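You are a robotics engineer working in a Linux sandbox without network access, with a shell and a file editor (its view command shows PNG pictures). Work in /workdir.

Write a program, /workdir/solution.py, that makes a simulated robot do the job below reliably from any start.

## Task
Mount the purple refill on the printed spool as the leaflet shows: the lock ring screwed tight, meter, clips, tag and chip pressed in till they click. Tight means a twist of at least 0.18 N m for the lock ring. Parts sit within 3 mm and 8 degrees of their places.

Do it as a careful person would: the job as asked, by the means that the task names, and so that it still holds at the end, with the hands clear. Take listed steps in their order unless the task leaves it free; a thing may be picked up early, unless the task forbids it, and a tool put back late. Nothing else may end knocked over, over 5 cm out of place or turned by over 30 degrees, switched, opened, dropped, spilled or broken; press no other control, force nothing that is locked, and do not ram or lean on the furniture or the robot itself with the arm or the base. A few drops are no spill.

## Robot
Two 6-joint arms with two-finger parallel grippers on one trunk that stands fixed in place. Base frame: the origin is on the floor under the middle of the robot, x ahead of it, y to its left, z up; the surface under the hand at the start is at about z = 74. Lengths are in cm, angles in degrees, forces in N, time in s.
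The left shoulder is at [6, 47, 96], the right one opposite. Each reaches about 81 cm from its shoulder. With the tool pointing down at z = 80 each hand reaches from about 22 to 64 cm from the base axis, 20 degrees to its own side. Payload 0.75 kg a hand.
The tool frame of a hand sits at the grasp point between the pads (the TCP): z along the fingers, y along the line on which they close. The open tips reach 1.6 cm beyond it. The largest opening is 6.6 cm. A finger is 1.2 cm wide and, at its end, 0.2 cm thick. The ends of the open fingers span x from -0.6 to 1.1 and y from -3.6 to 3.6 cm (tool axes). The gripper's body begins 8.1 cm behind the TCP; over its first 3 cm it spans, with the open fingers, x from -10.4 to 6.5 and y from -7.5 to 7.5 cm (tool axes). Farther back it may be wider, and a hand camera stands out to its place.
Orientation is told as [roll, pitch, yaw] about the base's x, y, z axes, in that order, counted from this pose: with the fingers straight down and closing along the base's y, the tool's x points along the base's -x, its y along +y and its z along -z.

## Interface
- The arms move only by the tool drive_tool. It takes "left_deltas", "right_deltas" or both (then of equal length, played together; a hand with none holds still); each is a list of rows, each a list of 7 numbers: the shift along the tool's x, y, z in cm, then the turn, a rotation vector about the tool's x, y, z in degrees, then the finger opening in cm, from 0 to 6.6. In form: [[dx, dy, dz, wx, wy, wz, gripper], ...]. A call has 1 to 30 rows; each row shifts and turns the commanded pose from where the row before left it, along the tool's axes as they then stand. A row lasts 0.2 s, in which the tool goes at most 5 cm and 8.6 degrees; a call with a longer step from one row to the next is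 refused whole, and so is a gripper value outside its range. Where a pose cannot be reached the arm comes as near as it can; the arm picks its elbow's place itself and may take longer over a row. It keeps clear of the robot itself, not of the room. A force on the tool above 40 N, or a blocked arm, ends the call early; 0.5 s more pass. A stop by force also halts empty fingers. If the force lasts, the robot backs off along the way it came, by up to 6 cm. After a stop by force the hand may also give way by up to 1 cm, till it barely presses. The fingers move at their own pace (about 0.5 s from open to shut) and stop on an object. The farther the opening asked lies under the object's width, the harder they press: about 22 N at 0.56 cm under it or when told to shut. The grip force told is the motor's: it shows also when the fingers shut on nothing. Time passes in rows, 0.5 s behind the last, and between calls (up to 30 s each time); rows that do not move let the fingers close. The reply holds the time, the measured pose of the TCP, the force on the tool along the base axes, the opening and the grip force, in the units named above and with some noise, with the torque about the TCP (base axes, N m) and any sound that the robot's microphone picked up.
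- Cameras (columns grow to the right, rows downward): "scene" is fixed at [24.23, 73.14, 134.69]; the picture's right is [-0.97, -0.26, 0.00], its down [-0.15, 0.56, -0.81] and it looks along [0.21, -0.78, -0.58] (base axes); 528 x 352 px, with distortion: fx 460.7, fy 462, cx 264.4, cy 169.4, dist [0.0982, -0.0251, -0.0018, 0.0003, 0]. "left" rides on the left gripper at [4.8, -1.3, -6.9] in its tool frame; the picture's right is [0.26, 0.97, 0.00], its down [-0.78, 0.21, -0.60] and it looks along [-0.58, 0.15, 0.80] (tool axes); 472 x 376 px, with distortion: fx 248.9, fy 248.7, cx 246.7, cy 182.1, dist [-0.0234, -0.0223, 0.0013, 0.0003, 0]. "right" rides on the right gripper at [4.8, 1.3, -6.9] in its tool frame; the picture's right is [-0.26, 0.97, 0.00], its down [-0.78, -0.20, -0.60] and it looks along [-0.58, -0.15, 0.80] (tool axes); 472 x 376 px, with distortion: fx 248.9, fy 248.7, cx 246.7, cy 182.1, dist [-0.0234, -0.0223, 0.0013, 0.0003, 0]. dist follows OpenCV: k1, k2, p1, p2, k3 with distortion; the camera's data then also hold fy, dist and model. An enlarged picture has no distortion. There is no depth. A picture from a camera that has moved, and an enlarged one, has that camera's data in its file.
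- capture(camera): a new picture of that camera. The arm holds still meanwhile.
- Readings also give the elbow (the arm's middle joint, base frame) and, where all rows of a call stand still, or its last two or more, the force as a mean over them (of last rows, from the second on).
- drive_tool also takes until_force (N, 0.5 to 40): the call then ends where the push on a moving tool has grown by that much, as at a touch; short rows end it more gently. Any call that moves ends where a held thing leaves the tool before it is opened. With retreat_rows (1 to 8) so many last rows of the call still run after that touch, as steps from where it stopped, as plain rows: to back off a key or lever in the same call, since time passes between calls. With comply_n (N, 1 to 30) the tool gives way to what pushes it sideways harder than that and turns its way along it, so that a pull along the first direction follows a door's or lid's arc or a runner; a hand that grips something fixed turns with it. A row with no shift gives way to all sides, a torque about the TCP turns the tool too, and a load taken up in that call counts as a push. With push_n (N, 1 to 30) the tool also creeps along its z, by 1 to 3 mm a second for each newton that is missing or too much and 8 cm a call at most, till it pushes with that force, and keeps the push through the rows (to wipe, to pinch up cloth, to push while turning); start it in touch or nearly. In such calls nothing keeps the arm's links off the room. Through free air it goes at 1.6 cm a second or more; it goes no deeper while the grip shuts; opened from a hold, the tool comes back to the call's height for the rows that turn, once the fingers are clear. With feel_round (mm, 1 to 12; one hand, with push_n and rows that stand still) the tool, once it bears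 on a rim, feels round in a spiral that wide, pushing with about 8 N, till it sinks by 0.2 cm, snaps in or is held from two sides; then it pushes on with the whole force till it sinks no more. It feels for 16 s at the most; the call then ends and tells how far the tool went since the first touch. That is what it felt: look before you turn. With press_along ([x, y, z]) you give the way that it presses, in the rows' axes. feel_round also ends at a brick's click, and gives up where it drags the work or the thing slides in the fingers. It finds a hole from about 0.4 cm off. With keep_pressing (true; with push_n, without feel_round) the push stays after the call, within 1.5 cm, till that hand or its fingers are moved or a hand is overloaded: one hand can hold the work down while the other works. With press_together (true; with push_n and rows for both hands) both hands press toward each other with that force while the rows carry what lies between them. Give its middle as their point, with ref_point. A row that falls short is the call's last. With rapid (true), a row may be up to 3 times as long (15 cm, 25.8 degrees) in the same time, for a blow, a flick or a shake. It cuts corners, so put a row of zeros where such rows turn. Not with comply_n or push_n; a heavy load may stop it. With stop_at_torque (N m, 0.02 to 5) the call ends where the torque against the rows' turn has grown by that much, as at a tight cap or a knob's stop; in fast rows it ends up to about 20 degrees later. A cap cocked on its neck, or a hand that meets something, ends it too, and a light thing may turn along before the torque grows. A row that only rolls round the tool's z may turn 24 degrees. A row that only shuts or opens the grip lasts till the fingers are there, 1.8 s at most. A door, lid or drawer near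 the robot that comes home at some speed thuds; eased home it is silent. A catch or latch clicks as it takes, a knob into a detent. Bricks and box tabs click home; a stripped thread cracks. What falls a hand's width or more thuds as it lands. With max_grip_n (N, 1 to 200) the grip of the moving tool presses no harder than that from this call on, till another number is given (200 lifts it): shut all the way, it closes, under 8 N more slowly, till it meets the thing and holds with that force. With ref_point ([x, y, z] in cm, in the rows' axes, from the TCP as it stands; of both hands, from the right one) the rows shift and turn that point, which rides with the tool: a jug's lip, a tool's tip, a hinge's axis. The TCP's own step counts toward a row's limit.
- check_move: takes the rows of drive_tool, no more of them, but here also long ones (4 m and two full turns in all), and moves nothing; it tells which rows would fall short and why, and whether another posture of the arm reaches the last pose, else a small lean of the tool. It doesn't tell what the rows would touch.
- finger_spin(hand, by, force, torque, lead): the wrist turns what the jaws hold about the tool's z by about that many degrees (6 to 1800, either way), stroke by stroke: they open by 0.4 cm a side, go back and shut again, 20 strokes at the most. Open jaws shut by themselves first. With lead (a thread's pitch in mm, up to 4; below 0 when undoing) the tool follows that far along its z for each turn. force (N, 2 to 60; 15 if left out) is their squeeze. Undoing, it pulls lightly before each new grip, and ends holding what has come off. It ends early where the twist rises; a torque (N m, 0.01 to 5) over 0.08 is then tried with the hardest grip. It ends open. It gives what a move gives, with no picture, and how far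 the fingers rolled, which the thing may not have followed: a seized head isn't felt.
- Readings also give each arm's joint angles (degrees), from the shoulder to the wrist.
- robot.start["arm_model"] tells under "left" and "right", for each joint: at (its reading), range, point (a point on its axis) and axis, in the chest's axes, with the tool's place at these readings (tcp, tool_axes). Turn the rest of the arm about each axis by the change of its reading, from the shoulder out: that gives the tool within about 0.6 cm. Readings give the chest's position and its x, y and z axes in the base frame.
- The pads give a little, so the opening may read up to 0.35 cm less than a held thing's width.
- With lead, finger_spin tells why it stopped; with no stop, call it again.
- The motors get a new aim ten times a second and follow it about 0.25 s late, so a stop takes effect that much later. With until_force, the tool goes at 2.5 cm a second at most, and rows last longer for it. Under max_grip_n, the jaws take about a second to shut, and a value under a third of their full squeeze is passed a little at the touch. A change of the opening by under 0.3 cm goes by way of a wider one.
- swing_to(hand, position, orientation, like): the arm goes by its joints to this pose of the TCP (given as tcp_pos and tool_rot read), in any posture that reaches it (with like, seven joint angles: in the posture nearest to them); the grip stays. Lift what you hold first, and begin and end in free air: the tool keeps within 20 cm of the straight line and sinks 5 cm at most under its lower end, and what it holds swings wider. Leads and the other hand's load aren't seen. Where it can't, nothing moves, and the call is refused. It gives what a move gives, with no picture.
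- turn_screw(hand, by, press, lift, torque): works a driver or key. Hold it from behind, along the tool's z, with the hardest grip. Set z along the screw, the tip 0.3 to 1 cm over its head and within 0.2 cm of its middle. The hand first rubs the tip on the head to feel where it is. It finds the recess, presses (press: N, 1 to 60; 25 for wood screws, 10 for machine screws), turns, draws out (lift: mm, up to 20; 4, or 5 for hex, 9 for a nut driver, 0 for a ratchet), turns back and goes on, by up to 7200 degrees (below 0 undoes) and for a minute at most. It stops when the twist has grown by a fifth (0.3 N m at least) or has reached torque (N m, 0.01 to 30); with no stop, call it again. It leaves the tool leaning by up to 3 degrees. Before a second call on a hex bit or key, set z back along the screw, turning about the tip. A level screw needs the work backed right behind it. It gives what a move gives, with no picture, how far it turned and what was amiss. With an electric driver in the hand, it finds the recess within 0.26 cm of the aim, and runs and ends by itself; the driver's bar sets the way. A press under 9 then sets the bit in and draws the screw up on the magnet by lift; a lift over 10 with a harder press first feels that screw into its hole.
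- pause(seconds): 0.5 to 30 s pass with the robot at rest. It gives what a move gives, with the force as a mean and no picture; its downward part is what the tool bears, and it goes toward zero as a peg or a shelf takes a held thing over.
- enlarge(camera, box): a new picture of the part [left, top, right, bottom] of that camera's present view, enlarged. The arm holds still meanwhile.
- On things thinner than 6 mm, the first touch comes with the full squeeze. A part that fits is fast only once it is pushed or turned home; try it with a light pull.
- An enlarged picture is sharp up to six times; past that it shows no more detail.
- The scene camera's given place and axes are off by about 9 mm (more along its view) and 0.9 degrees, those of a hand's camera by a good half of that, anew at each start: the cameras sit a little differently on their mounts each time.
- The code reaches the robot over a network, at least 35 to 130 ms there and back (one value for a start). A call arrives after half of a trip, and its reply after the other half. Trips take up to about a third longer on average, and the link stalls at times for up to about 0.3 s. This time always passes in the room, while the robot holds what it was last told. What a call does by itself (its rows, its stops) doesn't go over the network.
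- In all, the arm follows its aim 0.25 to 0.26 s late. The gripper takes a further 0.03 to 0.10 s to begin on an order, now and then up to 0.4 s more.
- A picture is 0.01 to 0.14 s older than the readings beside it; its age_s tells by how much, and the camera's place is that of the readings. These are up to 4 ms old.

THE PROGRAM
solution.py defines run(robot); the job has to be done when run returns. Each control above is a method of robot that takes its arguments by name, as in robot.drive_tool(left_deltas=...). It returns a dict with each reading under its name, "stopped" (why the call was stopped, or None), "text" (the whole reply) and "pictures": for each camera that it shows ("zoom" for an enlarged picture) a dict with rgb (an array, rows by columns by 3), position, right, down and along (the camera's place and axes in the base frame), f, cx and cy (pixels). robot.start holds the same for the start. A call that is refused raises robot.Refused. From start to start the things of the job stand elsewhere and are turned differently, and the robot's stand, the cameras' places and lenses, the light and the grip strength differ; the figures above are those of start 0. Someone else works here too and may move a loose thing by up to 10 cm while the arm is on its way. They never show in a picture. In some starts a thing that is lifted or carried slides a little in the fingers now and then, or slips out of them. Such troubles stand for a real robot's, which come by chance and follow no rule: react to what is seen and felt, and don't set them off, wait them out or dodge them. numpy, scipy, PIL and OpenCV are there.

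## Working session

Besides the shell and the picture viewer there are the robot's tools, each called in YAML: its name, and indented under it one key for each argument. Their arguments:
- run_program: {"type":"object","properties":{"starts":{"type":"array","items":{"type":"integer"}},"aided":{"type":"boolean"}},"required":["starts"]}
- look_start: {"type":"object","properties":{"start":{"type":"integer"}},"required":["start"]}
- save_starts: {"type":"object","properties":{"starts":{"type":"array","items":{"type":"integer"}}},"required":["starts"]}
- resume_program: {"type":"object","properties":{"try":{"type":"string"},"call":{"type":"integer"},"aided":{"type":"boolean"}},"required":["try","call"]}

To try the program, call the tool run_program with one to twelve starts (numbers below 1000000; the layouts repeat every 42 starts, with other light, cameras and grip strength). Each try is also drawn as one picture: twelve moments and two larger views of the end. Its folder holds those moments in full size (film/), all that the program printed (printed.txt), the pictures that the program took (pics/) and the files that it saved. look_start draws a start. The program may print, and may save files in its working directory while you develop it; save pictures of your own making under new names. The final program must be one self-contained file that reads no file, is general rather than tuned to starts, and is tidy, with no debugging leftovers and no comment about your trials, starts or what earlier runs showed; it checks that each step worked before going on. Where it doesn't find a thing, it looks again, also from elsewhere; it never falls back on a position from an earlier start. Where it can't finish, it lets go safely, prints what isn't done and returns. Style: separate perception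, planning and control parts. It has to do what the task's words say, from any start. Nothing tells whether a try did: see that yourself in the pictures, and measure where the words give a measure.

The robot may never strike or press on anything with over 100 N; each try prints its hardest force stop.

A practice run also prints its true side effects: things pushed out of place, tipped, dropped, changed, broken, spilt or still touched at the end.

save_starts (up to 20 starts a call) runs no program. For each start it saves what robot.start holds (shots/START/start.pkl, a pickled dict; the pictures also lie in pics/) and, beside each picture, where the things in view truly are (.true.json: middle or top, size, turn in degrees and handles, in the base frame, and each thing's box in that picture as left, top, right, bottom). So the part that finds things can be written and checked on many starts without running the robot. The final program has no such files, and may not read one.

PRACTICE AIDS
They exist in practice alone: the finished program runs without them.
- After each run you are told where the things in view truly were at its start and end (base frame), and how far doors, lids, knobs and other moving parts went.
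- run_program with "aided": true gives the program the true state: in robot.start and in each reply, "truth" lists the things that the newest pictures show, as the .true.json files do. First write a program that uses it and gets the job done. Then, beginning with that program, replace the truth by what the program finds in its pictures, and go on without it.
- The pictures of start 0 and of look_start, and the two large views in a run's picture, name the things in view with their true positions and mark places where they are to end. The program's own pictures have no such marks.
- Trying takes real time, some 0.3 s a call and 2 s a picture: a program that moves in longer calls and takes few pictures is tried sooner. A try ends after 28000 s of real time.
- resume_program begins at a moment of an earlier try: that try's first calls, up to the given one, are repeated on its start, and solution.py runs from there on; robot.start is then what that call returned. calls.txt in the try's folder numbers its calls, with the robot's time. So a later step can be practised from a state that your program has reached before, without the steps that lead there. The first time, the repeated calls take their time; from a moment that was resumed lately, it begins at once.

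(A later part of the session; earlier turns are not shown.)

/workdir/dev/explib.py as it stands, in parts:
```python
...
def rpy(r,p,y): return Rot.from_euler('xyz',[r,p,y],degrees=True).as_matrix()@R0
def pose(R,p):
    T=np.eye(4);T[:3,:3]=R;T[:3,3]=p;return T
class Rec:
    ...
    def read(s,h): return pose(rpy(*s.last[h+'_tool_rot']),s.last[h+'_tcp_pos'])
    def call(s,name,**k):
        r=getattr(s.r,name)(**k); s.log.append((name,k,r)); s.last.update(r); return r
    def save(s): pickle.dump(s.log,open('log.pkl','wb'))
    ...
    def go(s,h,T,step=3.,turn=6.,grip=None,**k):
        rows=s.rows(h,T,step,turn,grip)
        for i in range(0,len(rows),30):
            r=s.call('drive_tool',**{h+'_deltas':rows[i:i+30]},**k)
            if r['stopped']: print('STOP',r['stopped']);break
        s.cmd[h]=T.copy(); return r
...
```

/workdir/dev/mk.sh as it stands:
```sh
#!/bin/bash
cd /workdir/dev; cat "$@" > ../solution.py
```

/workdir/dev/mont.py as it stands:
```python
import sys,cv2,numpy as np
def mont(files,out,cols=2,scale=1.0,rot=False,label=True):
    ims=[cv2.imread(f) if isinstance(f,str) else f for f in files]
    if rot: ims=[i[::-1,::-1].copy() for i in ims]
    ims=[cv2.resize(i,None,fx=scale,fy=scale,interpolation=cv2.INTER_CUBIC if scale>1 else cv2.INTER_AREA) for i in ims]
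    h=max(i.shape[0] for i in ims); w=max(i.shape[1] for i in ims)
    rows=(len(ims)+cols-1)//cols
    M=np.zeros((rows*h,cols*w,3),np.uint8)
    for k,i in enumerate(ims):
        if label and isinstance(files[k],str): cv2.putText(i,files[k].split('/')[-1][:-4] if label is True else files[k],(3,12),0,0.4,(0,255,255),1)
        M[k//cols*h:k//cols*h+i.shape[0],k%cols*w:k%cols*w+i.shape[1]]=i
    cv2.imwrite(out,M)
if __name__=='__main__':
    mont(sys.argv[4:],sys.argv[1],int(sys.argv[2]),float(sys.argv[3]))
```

View /tmp/a.png

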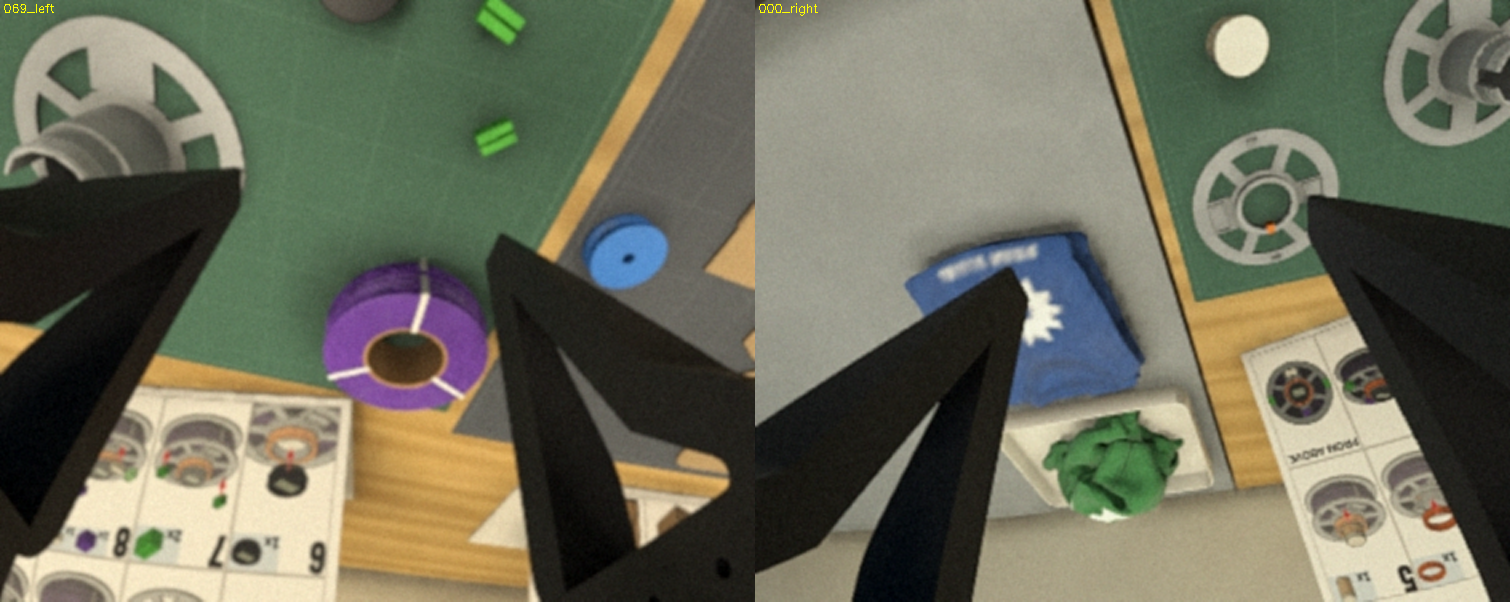

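```bash
cd /workdir/dev && cat >> explib.py <<'E'
def mount(h):
    s=1 if h=='left' else -1
    R=np.array([[0.26*s,0.97,0],[-0.78,0.205*s,-0.6],[-0.58,0.15*s,0.8]]).T
    u,_,v=np.linalg.svd(R); return pose(u@v,[4.8,-1.3*s,-6.9])
def view_pose(h,target,dist,R,px=(246,110)):
    M=mount(h); ray=np.array([(px[0]-246.7)/248.9,(px[1]-182.1)/248.7,1]); ray/=np.linalg.norm(ray)
    return pose(R,np.array(target)-R@(M[:3,:3]@ray*dist+M[:3,3]))
def pix(T,h,p):
    C=T@mount(h); q=C[:3,:3].T@(np.array(p)-C[:3,3]); return np.array([246.7+248.9*q[0]/q[2],182.1+248.7*q[1]/q[2]])
def zoom(s,h,c,z):
    w,hh=236/z,188/z; x=np.clip(c[0],w,472-w); y=np.clip(c[1],hh,376-hh)
    return s.call('enlarge',camera=h,box=[float(x-w),float(y-hh),float(x+w),float(y+hh)])
E
cat > e2.py <<'E'
def run(robot):
    s=Rec(robot)
    def look(h,p,dist,R,zs,px=(246,110),grip=None,safe=86):
        T=view_pose(h,p,dist,R,px); print(h,p,T[:3,3])
        if np.linalg.norm(T[:2,3]-s.cmd[h][:2,3])>6 and min(T[2,3],s.cmd[h][2,3])<safe:
            U=s.cmd[h].copy();U[2,3]=max(U[2,3],safe);s.go(h,U); U=T.copy();U[2,3]=max(U[2,3],safe);s.go(h,U)
        s.go(h,T,grip=grip)
        for z in zs:
            if z==0: s.call('capture',camera=h)
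            else: zoom(s,h,pix(s.read(h),h,p),z)
    try:
        h='right'
        F=[47.2,-16.8,74.5]
        look(h,F,22,rpy(0,0,0),[0,1,2])
        look(h,F,22,rpy(0,0,60),[2])
        look(h,F,22,rpy(0,0,120),[2])
        look(h,F,22,rpy(0,15,30),[2])
        look(h,[24,-6,74.6],16,rpy(0,0,30),[3])
        look(h,[24.5,-20.2,74.6],14,rpy(0,0,30),[4])
        look(h,[32.9,-17.7,77],17,rpy(0,0,30),[2.5])
        look(h,[39,1.2,77],22,rpy(0,0,40),[1.8])
        s.go(h,pose(rpy(0,0,0),[33,-42,88]))
        for g in (6.6,4.5,3,1.4,0):
            s.go(h,s.cmd[h],grip=g); zoom(s,h,(236,170),1.8); print(s.last[h+'_opening'],s.last[h+'_gripper_force'])
        h='left'
        look(h,[39,1.2,77],22,rpy(0,0,-40),[1.8])
        look(h,[39,1.2,77],22,rpy(0,0,-90),[1.8])
        look(h,[47.7,21,77],22,rpy(0,0,-30),[1.8])
        look(h,[27.1,12.8,75],15,rpy(0,0,-30),[3])
        look(h,[32.5,21.8,75],14,rpy(0,0,-30),[4])
    finally: s.save()
E
./mk.sh explib.py e2.py
```

```text
(no output)
```

run_program:
  starts: [2]
  aided: true

```text
start 2: the program ran to its end; ended at 51 s after 49 calls; force stops 0; side effects: none; picture: runs/005_start2/film.png
truly, at the start (base frame, cm): spool hub middle [39.0, 1.2, 77.5], turned -90.0 degrees; refill coil middle [47.7, 21.0, 76.1], turned 34.0 degrees; spool flange middle [47.2, -16.8, 74.6], turned 4.0 degrees; desiccant pod middle [32.9, -17.7, 76.8], turned -81.0 degrees; lock ring middle [24.0, -6.0, 74.6], turned -111.0 degrees; humidity meter middle [27.1, 12.8, 74.8], turned 82.0 degrees; filament clip middle [27.3, 19.8, 74.6], turned 164.0 degrees; filament clip middle [32.5, 21.8, 74.6], turned 42.0 degrees; material tag middle [24.5, -20.2, 74.6], turned -111.0 degrees; colour chip middle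 [55.1, -4.9, 74.6], turned 128.0 degrees; blue pulley middle [37.0, 33.0, 74.8], turned 90.0 degrees; folded blue t-shirt middle [55.0, -44.8, 77.1], turned -89.0 degrees; leaflet middle [71.5, 0.4, 87.3], turned -78.0 degrees; folded blue t-shirt middle [55.8, -44.3, 75.0], turned -91.0 degrees; brown mailer right inner wall middle [32.3, 42.9, 74.1], turned to -0.0 degrees (shut 90.0, open 0.0)
truly, at the end (base frame, cm): spool hub middle [39.0, 1.2, 77.5], turned -90.0 degrees; refill coil middle [47.7, 21.0, 76.1], turned 34.0 degrees; spool flange middle [47.2, -16.8, 74.6], turned 4.0 degrees; desiccant pod middle [32.9, -17.7, 76.8], turned -81.0 degrees; lock ring middle [24.0, -6.0, 74.6], turned -111.0 degrees; humidity meter middle [27.1, 12.8, 74.8], turned 82.0 degrees; filament clip middle [27.3, 19.8, 74.6], turned 164.0 degrees; filament clip middle [32.5, 21.8, 74.6], turned 42.0 degrees; colour chip middle [55.1, -4.9, 74.6], turned 128.0 degrees; blue pulley middle [37.0, 33.0, 74.8], turned 90.0 degrees; brown mailer right inner wall middle [32.3, 42.9, 74.1], turned to -0.0 degrees (shut 90.0, open 0.0); brown mailer right wall top middle [32.3, 46.2, 74.1], turned to -0.0 degrees (shut 90.0, open 0.0); folded blue t-shirt middle [55.0, -44.8, 77.1], turned -89.0 degrees; folded blue t-shirt middle [55.8, -44.3, 75.0], turned -91.0 degrees; brown mailer right outer wall middle [32.3, 49.6, 74.1], turned to -0.0 degrees (shut 90.0, open 0.0); brown mailer right back ear middle [40.3, 50.8, 74.1], turned to 0.0 degrees (shut 90.0, open 0.0)
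truly, parts that move: brown mailer right inner wall turns from 90 (shut) to 0 (open) degrees: -0 at the start, -0 to -0 on the way, -0 at the end; brown mailer right wall top turns from 90 (shut) to 0 (open) degrees: -0 at the start, -0 to -0 on the way, -0 at the end; brown mailer right back ear turns from 90 (shut) to 0 (open) degrees: 0 at the start, 0 to 0 on the way, 0 at the end; brown mailer right outer wall turns from 90 (shut) to 0 (open) degrees: -0 at the start, -0 to -0 on the way, -0 at the end
right [47.2, -16.8, 74.5] [ 44.54 -16.08  88.2 ]
right [47.2, -16.8, 74.5] [ 45.25 -18.75  88.2 ]
right [47.2, -16.8, 74.5] [ 47.91 -19.46  88.2 ]
right [47.2, -16.8, 74.5] [ 47.68 -15.69  88.42]
right [24, -6, 74.6] [23.37 -6.17 82.68]
right [24.5, -20.2, 74.6] [ 24.55 -20.19  80.81]
right [32.9, -17.7, 77] [ 31.93 -17.96  86.02]
right [39, 1.2, 77] [36.5   0.04 90.7 ]
6.6 0.2
4.48 0.1
3.0 0.1
1.4 0.2
0.0 26.2
left [39, 1.2, 77] [36.55  2.47 90.7 ]
left [39, 1.2, 77] [38.4   3.89 90.7 ]
left [47.7, 21, 77] [45.07 21.83 90.7 ]
left [27.1, 12.8, 75] [26.83 12.96 82.14]
left [32.5, 21.8, 75] [32.57 21.86 81.21]
```

```bash
cd /workdir; d=$(ls -d runs/* | tail -1); ls $d/pics/*png | tr '\n' ' '; python3 dev/mont.py /tmp/a.png 4 1 $(ls $d/pics/*.png | tail -n +4 | head -12);  python3 dev/mont.py /tmp/b.png 4 1 $(ls $d/pics/*.png | tail -n +16)
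```

```text
runs/005_start2/pics/000_left.png runs/005_start2/pics/000_right.png runs/005_start2/pics/000_scene.png runs/005_start2/pics/002_right.png runs/005_start2/pics/003_zoom.png runs/005_start2/pics/004_zoom.png runs/005_start2/pics/007_zoom.png runs/005_start2/pics/009_zoom.png runs/005_start2/pics/012_zoom.png runs/005_start2/pics/016_zoom.png runs/005_start2/pics/021_zoom.png runs/005_start2/pics/026_zoom.png runs/005_start2/pics/028_zoom.png runs/005_start2/pics/032_zoom.png runs/005_start2/pics/034_zoom.png runs/005_start2/pics/036_zoom.png runs/005_start2/pics/038_zoom.png runs/005_start2/pics/041_zoom.png runs/005_start2/pics/043_zoom.png runs/005_start2/pics/045_zoom.png runs/005_start2/pics/048_zoom.png runs/005_start2/pics/052_zoom.png runs/005_start2/pics/057_zoom.png 
```

View /tmp/a.png

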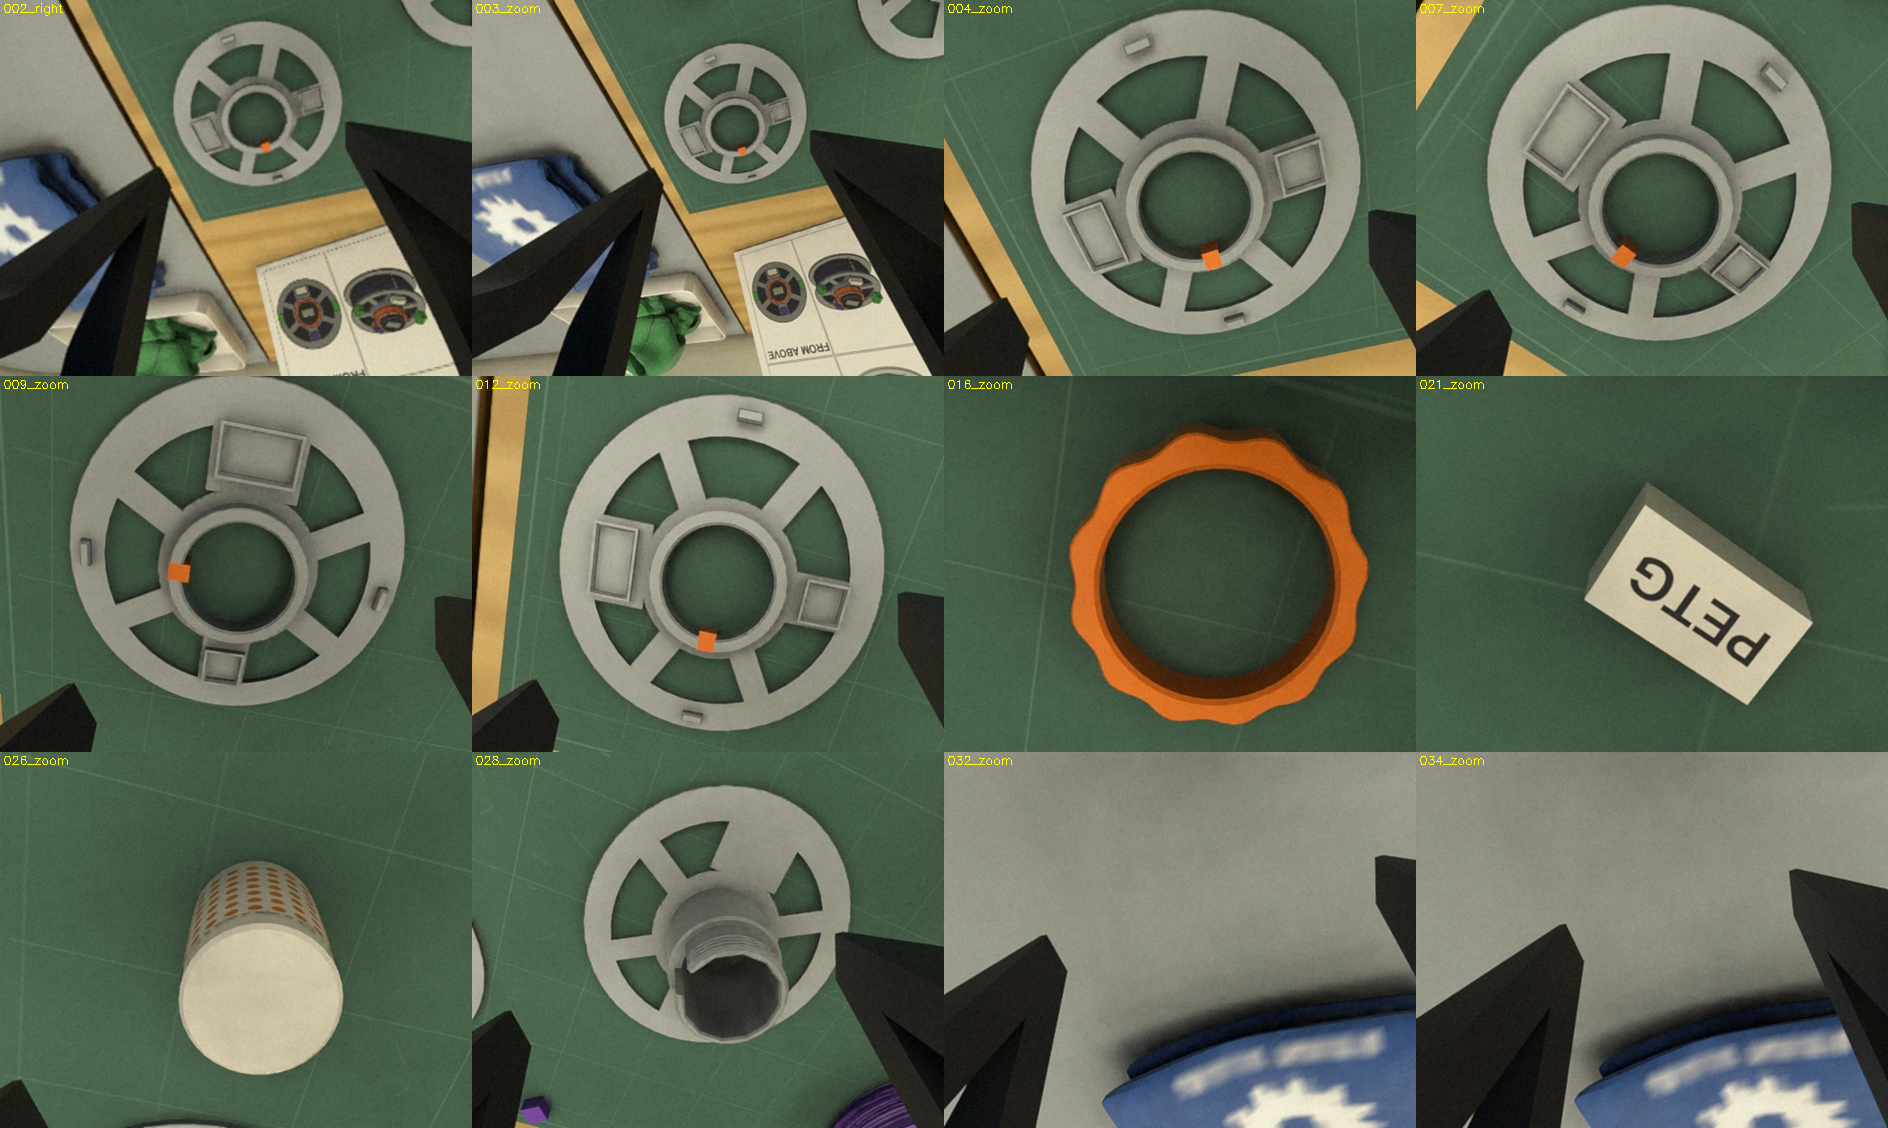

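View /tmp/b.png

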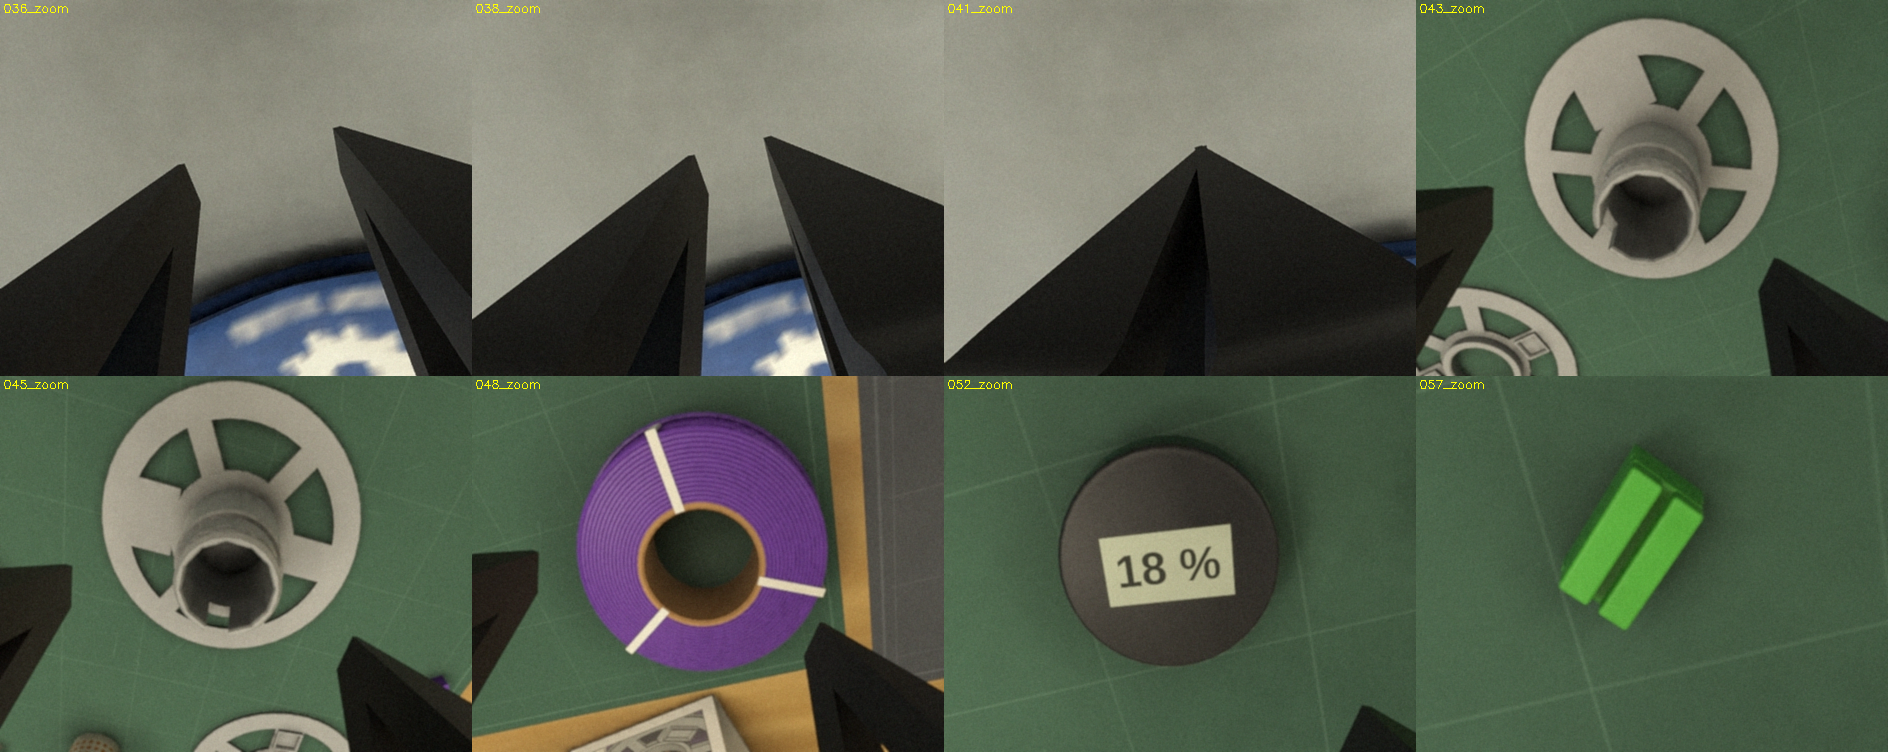

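```bash
cd /workdir/dev && cat > vis0.py <<'E'
import pickle,numpy as np,cv2
from scipy.spatial.transform import Rotation as Rot
from scipy.optimize import least_squares
from scipy.ndimage import map_coordinates
from explib import *
def pics(run):
    L=pickle.load(open(f'/workdir/runs/{run}/log.pkl','rb')); out=[]; last=dict(L[0][2])
    for n,k,r in L[1:]:
        last.update(r)
        if n in('enlarge','capture'):
            p=dict(list(r['pictures'].values())[0]); p['cam']=k['camera']; p['state']={a:b for a,b in last.items() if a not in('pictures',)}
            R=np.array([p['right'],p['down'],p['along']]).T; u,_,v=np.linalg.svd(R); p['T']=pose(u@v,p['position']); out.append(p)
    return L,out
def proj(p,X,P):
    q=P@X[:3,:3].T+X[:3,3]; return q[:,:2]/q[:,2:]*p['f']+[p['cx'],p['cy']]
def inv(T): return np.linalg.inv(T)
def tw(v): return pose(Rot.from_rotvec(v[3:]).as_matrix(),v[:3])
def at(x,y,z,yaw): return pose(Rot.from_euler('z',yaw,degrees=True).as_matrix(),[x,y,z])
def arc(r,z,a0=0,a1=360,n=90):
    a=np.radians(np.linspace(a0,a1,n,endpoint=False)+ (a1-a0)/n/2)
    return np.c_[r*np.cos(a),r*np.sin(a),z+0*a,-np.sin(a),np.cos(a),0*a]
def seg(a,b,n=8):
    a,b=np.array(a,float),np.array(b,float); t=np.linspace(.12,.88,n)[:,None]
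    return np.c_[a+t*(b-a),np.tile((b-a)/np.linalg.norm(b-a),(n,1))]
def search(p,X,M,rng,img=None):
    img=cv2.GaussianBlur(p['rgb'].astype(np.float32),(0,0),0.8) if img is None else img
    u=proj(p,X,M[:,:3]); t=proj(p,X,M[:,:3]+.01*M[:,3:6])-u; t/=np.linalg.norm(t,axis=1)[:,None]; n=np.c_[-t[:,1],t[:,0]]
    s=np.arange(-rng-1,rng+1.01,.5); pr=0
    for o in(-1.5,0,1.5):
        g=(u[:,None]+s[None,:,None]*n[:,None]+o*t[:,None]).astype(np.float32)
        pr=pr+cv2.remap(img,g[...,0],g[...,1],cv2.INTER_LINEAR,borderMode=cv2.BORDER_REPLICATE)/3
    if pr.ndim==2: pr=pr[...,None]
    G=np.linalg.norm(pr[:,2:]-pr[:,:-2],axis=2); s=s[1:-1]
    k=np.argmax((G*np.exp(-.5*(s/rng/1.0)**2))[:,1:-1],1)+1; i=np.arange(len(k))
    a,b,c=G[i,k-1],G[i,k],G[i,k+1]; d=s[k]+.25*np.clip((a-c)/(a-2*b+c-1e-9),-1,1)
    ok=(b>=a)&(b>=c)&(b>4)&(u[:,0]>2)&(u[:,1]>2)&(u[:,0]<img.shape[1]-3)&(u[:,1]<img.shape[0]-3)
    return u+d[:,None]*n,n,ok
def rectify(p,X,z,half,res=60):
    g=np.arange(-half*res,half*res+1)/res; x,y=np.meshgrid(g,-g)
    u=proj(p,X,np.c_[x.ravel(),y.ravel(),z+0*x.ravel()]).reshape(*x.shape,2).astype(np.float32)
    return cv2.remap(p['rgb'][...,::-1].copy(),u[...,0],u[...,1],cv2.INTER_CUBIC)
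def grid(im,half,res):
    im=im.copy()
    for k in range(-int(half),int(half)+1):
        c=int(round((k+half)*res))
        for j in range(-int(half),int(half)+1):
            d=int(round((j+half)*res)); cv2.drawMarker(im,(c,d),(0,0,255),0,7)
        cv2.putText(im,str(k),(c,12),0,.4,(0,255,255)); cv2.putText(im,str(-k),(0,c),0,.4,(0,255,255))
    return im
def draw(p,X,M,sc=2,col=(0,0,255)):
    im=cv2.resize(p['rgb'][...,::-1].copy(),None,fx=sc,fy=sc,interpolation=cv2.INTER_CUBIC)
    for u in proj(p,X,M[:,:3]): cv2.circle(im,(int(((u[0]+.5)*sc-.5)*16),int(((u[1]+.5)*sc-.5)*16)),12,col,-1,cv2.LINE_AA,4)
    return im
E
cat > m1.py <<'E'
from vis0 import *
from mont import mont
L,P=pics('005_start2')
W=at(47.2,-16.8,74,4)
ims=[]
for p in P[2:6]:
    X=inv(p['T'])@W; print(p['f'],p['cx'],p['cy'])
    M=np.r_[arc(6.9,.3),arc(5.3,.3),arc(2.65,1.2)]
    ims.append(draw(p,X,M,1.5))
mont(ims,'/tmp/a.png',2)
E
python3 m1.py
```

```text
483.4 231.4 328.2
484.0 242.4 320.4
482.4 242.4 337.9
482.8 232.9 334.2
```

View /tmp/a.png

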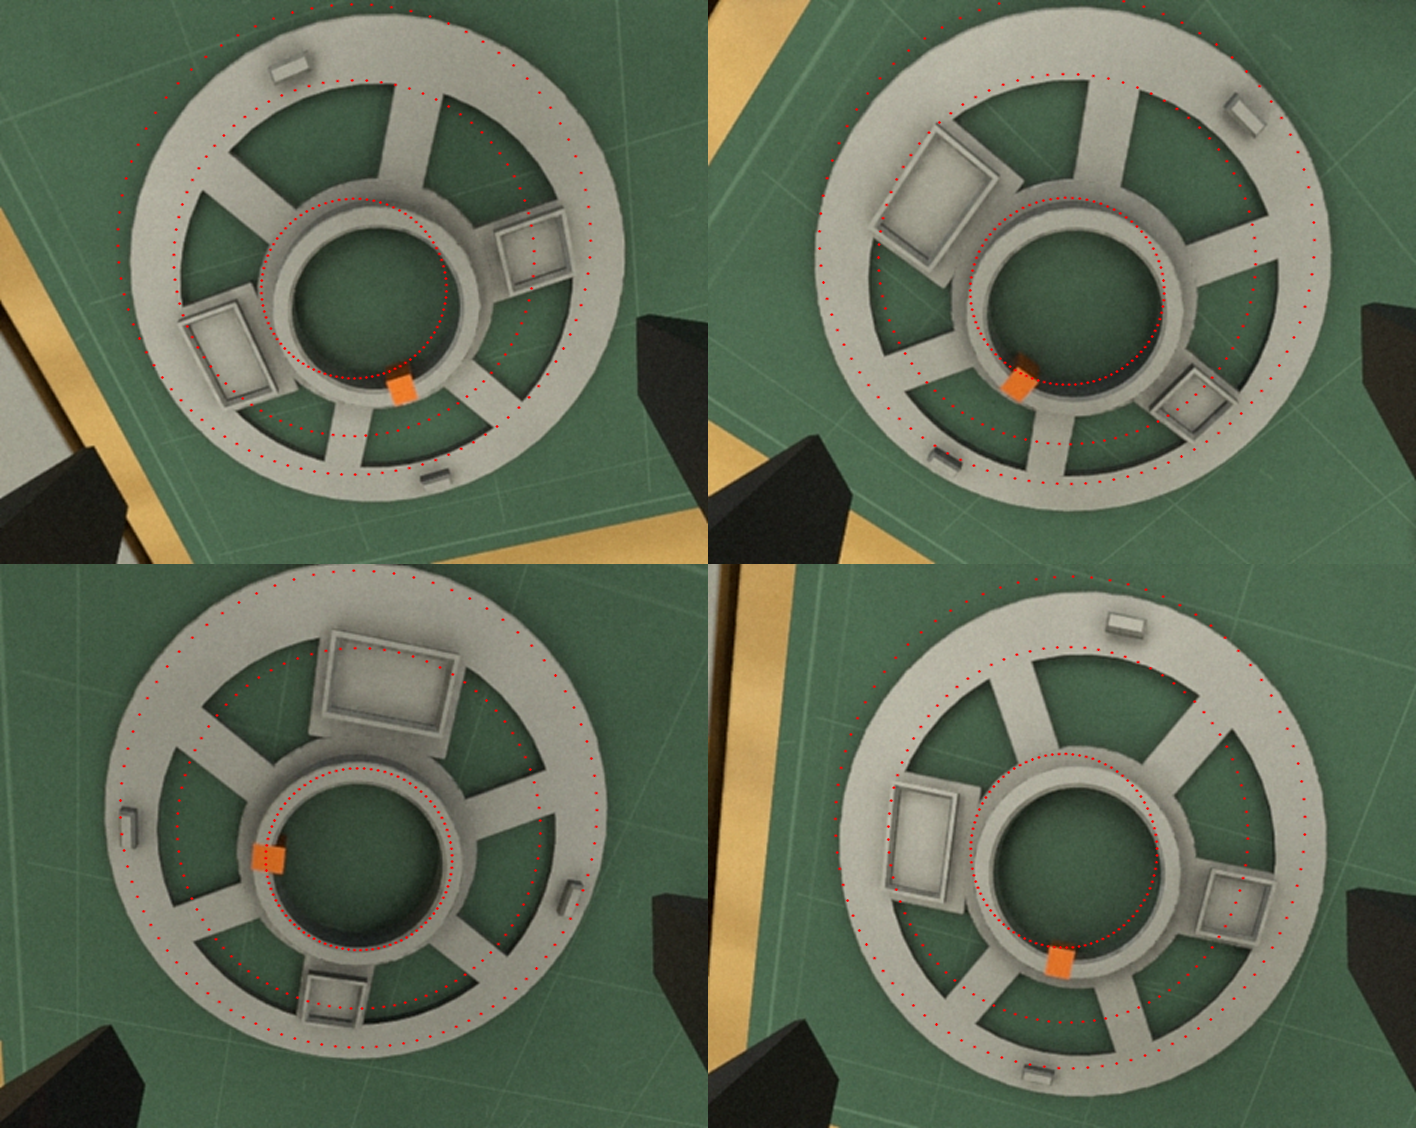

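```bash
cd /workdir/dev && cat >> vis0.py <<'E'
def facing(M,X,side=1):
    c=inv(X)[:3,3]; n=np.c_[M[:,4],-M[:,3]]*side
    return ((c[:2]-M[:,:2])*n).sum(1)>0
def sil(M,X,z0,side=1):
    M=M.copy(); M[facing(M,X,side),2]=z0; return M
def away(M,X,side=1): return M[~facing(M,X,side)]
def multifit(ps,Xs,model,th,rngs=(8,5,3,2,2),prior=None,show=True):
    names=list(th); 
    for rng in rngs:
        obs=[]; X0=[X.copy() for X in Xs]
        for p,X in zip(ps,Xs): obs.append(search(p,X,model(th,X),rng))
        def res(v):
            t=dict(zip(names,v[:len(names)])); out=[]
            for i,(p,X,(u,n,ok)) in enumerate(zip(ps,X0,obs)):
                w=v[len(names)+6*i:][:6]
                out.append((((proj(p,X@tw(w),model(t,X)[:,:3])-u)*n).sum(1))[ok]); out.append(w*[.01,.01,.01,1,1,1])
            out.append(.05*(v[:len(names)]-[th[k] for k in names]))
            return np.concatenate(out)
        s=least_squares(res,np.r_[[th[k] for k in names],np.zeros(6*len(ps))],loss='cauchy',f_scale=max(.3,rng/6),max_nfev=15)
        th=dict(zip(names,s.x)); Xs=[X@tw(s.x[len(names)+6*i:][:6]) for i,X in enumerate(X0)]
    if show: print('med',np.median(abs(s.fun)),{k:round(float(v),3) for k,v in th.items()})
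    return Xs,th
def rot2(M,deg):
    R=Rot.from_euler('z',deg,degrees=True).as_matrix(); return np.c_[M[:,:3]@R.T,M[:,3:6]@R.T]
def shiftto(p,X,P0,uv):
    q=X[:3,:3]@P0+X[:3,3]; r=np.array([(uv[0]-p['cx'])/p['f'],(uv[1]-p['cy'])/p['f'],1]); X=X.copy(); X[:3,3]+=r*q[2]-q; return X
E
cat > m1.py <<'E'
from vis0 import *
from mont import mont
L,P=pics('005_start2')
W=at(47.2,-16.8,74,4)
ps=P[2:6]
Xs=[shiftto(p,inv(p['T'])@W,np.array([0,0,1.2]),np.array(u)/1.5) for p,u in zip(ps,[(376,305),(1076-708,308),(358,860-564),(1076-708,868-564)])]
def model0(t,X): return sil(arc(6.9,.3),X,0)
Xs,_=multifit(ps,Xs,model0,{},rngs=(14,8,4))
def model(t,X):
    h=t['h']; M=[sil(arc(6.9,h),X,0)]
    for a0,a1 in((-22,22),(38,72),(108,142),(158,202),(218,245),(295,322)):
        M+=[away(arc(t['r1'],h,a0,a1,8),X,-1),away(arc(t['r2'],h,a0+5,a1-5,5),X,1)]
    for a in(30,150,210,330):
        M+=[away(rot2(seg([3.4,-t['w'],h],[5.3,-t['w'],h]),a),X),away(rot2(seg([5.3,t['w'],h],[3.4,t['w'],h]),a),X)]
    M+=[arc(t['rc'],1.2,15,345,50),arc(t['ri'],1.2,15,345,50)]
    return np.concatenate(M)
Xs,th=multifit(ps,Xs,model,dict(h=.3,r1=5.4,r2=3.1,w=.55,rc=2.7,ri=2.25),rngs=(7,5,3,2,2))
for p,X in zip(ps,Xs):
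    C=W@inv(X); print(C[:3,3]-p['T'][:3,3],np.degrees(Rot.from_matrix(C[:3,:3]@p['T'][:3,:3].T).as_rotvec()))
mont([draw(p,X,model(th,X),1.5) for p,X in zip(ps,Xs)][:2]+[grid(rectify(p,X,th['h'],7.5,47),7.5,47) for p,X in list(zip(ps,Xs))[2:]],'/tmp/a.png',2)
pickle.dump((Xs,th),open('/tmp/m1.pkl','wb'))
E
python3 m1.py
```

```text
med 0.11955544820382741 {}Traceback (most recent call last):
  File "/workdir/dev/m1.py", line 17, in <module>
    Xs,th=multifit(ps,Xs,model,dict(h=.3,r1=5.4,r2=3.1,w=.55,rc=2.7,ri=2.25),rngs=(7,5,3,2,2))
          ~~~~~~~~^^^^^^^^^^^^^^^^^^^^^^^^^^^^^^^^^^^^^^^^^^^^^^^^^^^^^^^^^^^^^^^^^^^^^^^^^^^^
  File "/workdir/dev/vis0.py", line 72, in multifit
    s=least_squares(res,np.r_[[th[k] for k in names],np.zeros(6*len(ps))],loss='cauchy',f_scale=max(.3,rng/6),max_nfev=15)
    return func(*args, **kwargs)
    result = trf(vector_fun.fun, vector_fun.jac, x0, f0, J0, lb, ub, ftol, xtol,
                 gtol, max_nfev, x_scale, loss_function, tr_solver,
                 tr_options.copy(), verbose, callback=callback_wrapped)
    return trf_no_bounds(
        fun, jac, x0, f0, J0, ftol, xtol, gtol, max_nfev, x_scale,
        loss_function, tr_solver, tr_options, verbose, callback=callback)
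    f_new = fun(x_new)
    self._update_fun()
    ~~~~~~~~~~~~~~~~^^
    self.f = self.fun_wrapped(xp_copy(self.x))
             ~~~~~~~~~~~~~~~~^^^^^^^^^^^^^^^^^
    return np.atleast_1d(self.fun(x))
                         ~~~~~~~~^^^
    return self.f(x, *self.args, **self.kwargs)
           ~~~~~~^^^^^^^^^^^^^^^^^^^^^^^^^^^^^^
  File "/workdir/dev/vis0.py", line 69, in res
    out.append((((proj(p,X@tw(w),model(t,X)[:,:3])-u)*n).sum(1))[ok]); out.append(w*[.01,.01,.01,1,1,1])
                  ~~~~~~~~~~~~~~~~~~~~~~~~~~~~~~~~^~
ValueError: operands could not be broadcast together with shapes (241,2) (274,2) 
```

View /tmp/a.png

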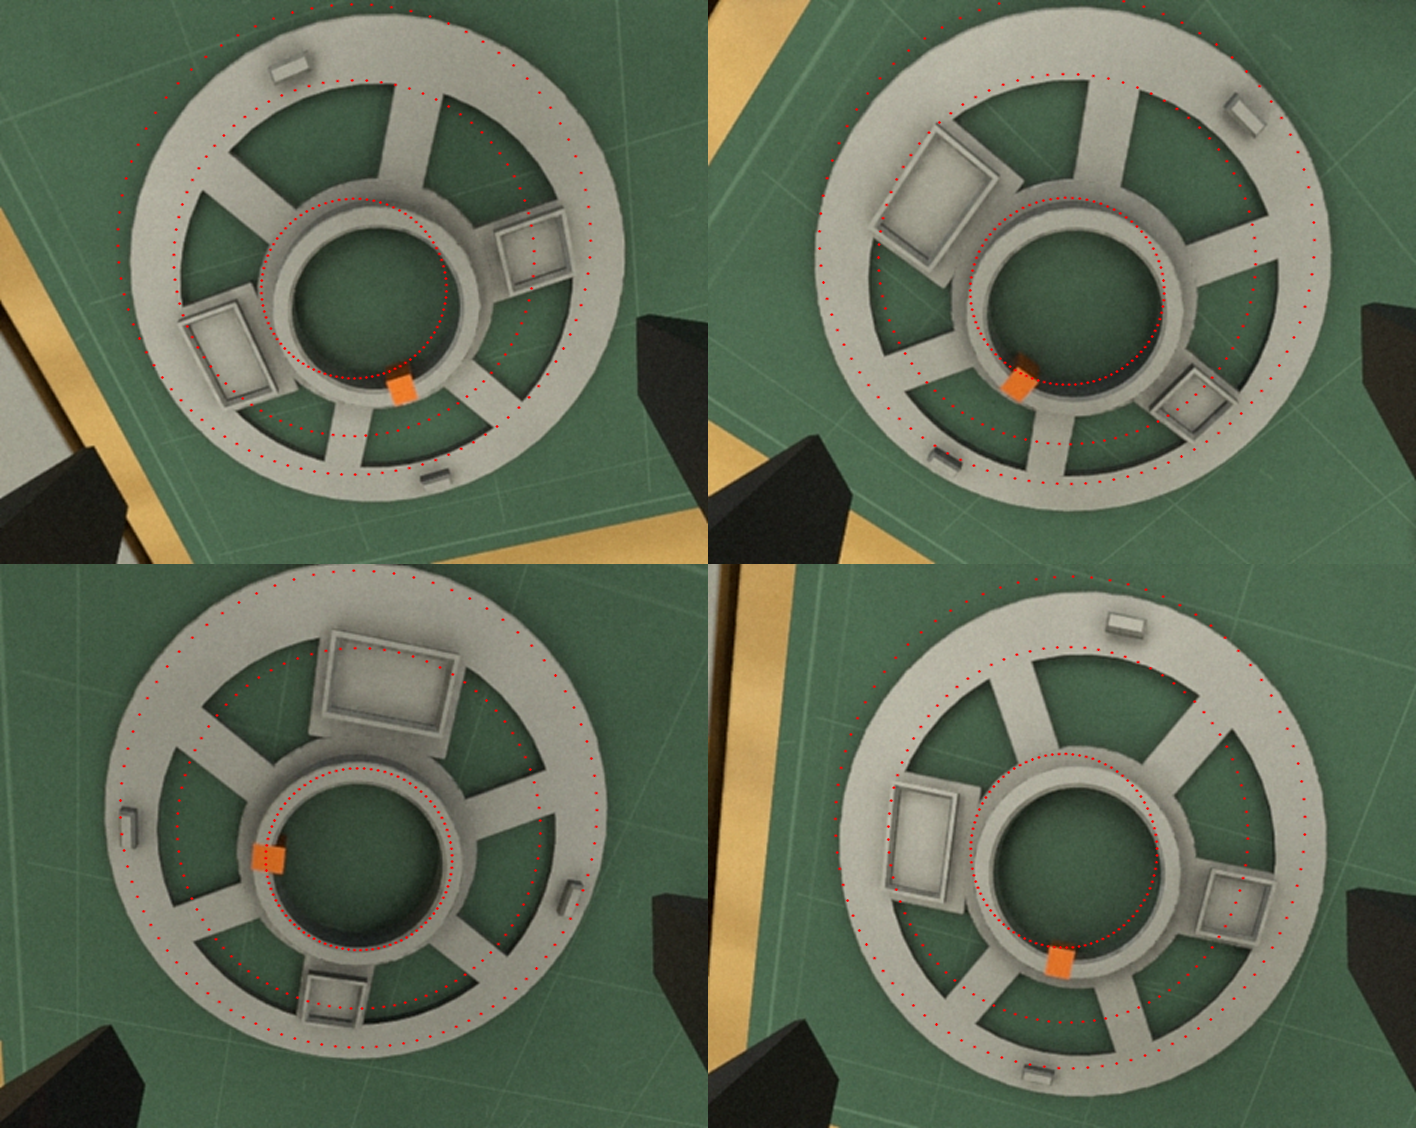

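```bash
cd /workdir/dev && python3 - <<'E'
s=open('vis0.py').read()
s=s.replace("def away(M,X,side=1): return M[~facing(M,X,side)]","def away(M,X,side=1):\n    M=M.copy(); M[facing(M,X,side),5]=1e-9; return M")
s=s.replace("ok=(b>=a)","ok=(M[:,5]!=1e-9)&(b>=a)").replace("for u in proj(p,X,M[:,:3]):","for u in proj(p,X,M[M[:,5]!=1e-9,:3]):")
open('vis0.py','w').write(s)
E
python3 m1.py
```

```text
med 0.11955544820382741 {}
med 0.16782409780396096 {'h': 0.509, 'r1': 5.531, 'r2': 3.35, 'w': 0.382, 'rc': 2.865, 'ri': 2.326}
[-2.87  1.49 -1.54] [-3.08 -8.05 -6.26]
[ 0.09 -3.86 -1.52] [ 8.55 -2.76  8.29]
[-0.17 -0.31 -1.07] [ 1.06  1.21 -3.85]
[ 4.65 -0.27 -0.66] [-0.63 12.32 -1.05]
```

```bash
cd /workdir/dev && python3 - <<'E'
s=open('m1.py').read()
a=s.index('Xs=[shiftto'); b=s.index('def model(t')
s=s[:a]+'''clk=[[(376,305),(436,481),(291,69),(533,250),(228,356)],[(1076,308),(946,463),(1245,116),(1194,403),(937,200)],[(358,860),(127,828),(573,898),(335,1000),(391,681)],[(1076,868),(1038,1076),(1126,627),(1236,906),(921,843)]]
O=np.array([[0,0,1.2],[6.15,0,.75],[-6.15,0,.75],[0,4.45,.6],[0,-4.45,.6]])
Xs=[]
for i,(p,c) in enumerate(zip(ps,clk)):
    u=(np.array(c)-[708*(i%2),564*(i//2)]+.5)/1.5-.5; X=inv(p['T'])@W
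    s=least_squares(lambda w:np.r_[(proj(p,X@tw(w),O)-u).ravel(),w[3:]*30],np.zeros(6)); print(s.fun); Xs.append(X@tw(s.x))
'''+s[b:]
open('m1.py','w').write(s)
E
python3 m1.py
```

```text
[-0.38  4.06 -0.   -0.31  0.14 -1.88 -1.51 -0.79  1.87 -0.87 -0.73 -1.49  0.65]
[ 0.23  4.96 -0.02 -0.8  -0.74 -1.71 -0.9  -0.71  1.36 -1.6   0.81 -1.46  0.69]
[ 0.8   4.8   0.78 -2.23 -0.27 -1.45 -0.16 -0.   -1.08 -1.03  1.01 -0.62  0.71]
[ 0.53  3.5  -0.14  0.68 -0.18 -1.17 -1.56 -1.39  1.36 -1.54  0.59 -2.3   0.49]
med 0.082099177991644 {'h': 0.496, 'r1': 5.514, 'r2': 3.352, 'w': 0.585, 'rc': 2.846, 'ri': 2.32}
[ 0.18 -0.33 -0.87] [-0.17  1.29 -1.29]
[ 0.19 -0.28 -0.9 ] [ 0.35  1.01 -1.39]
[ 0.14 -0.18 -1.07] [ 0.94  1.18 -1.31]
[-0.05 -0.5  -0.73] [-0.02  0.9  -0.79]
```

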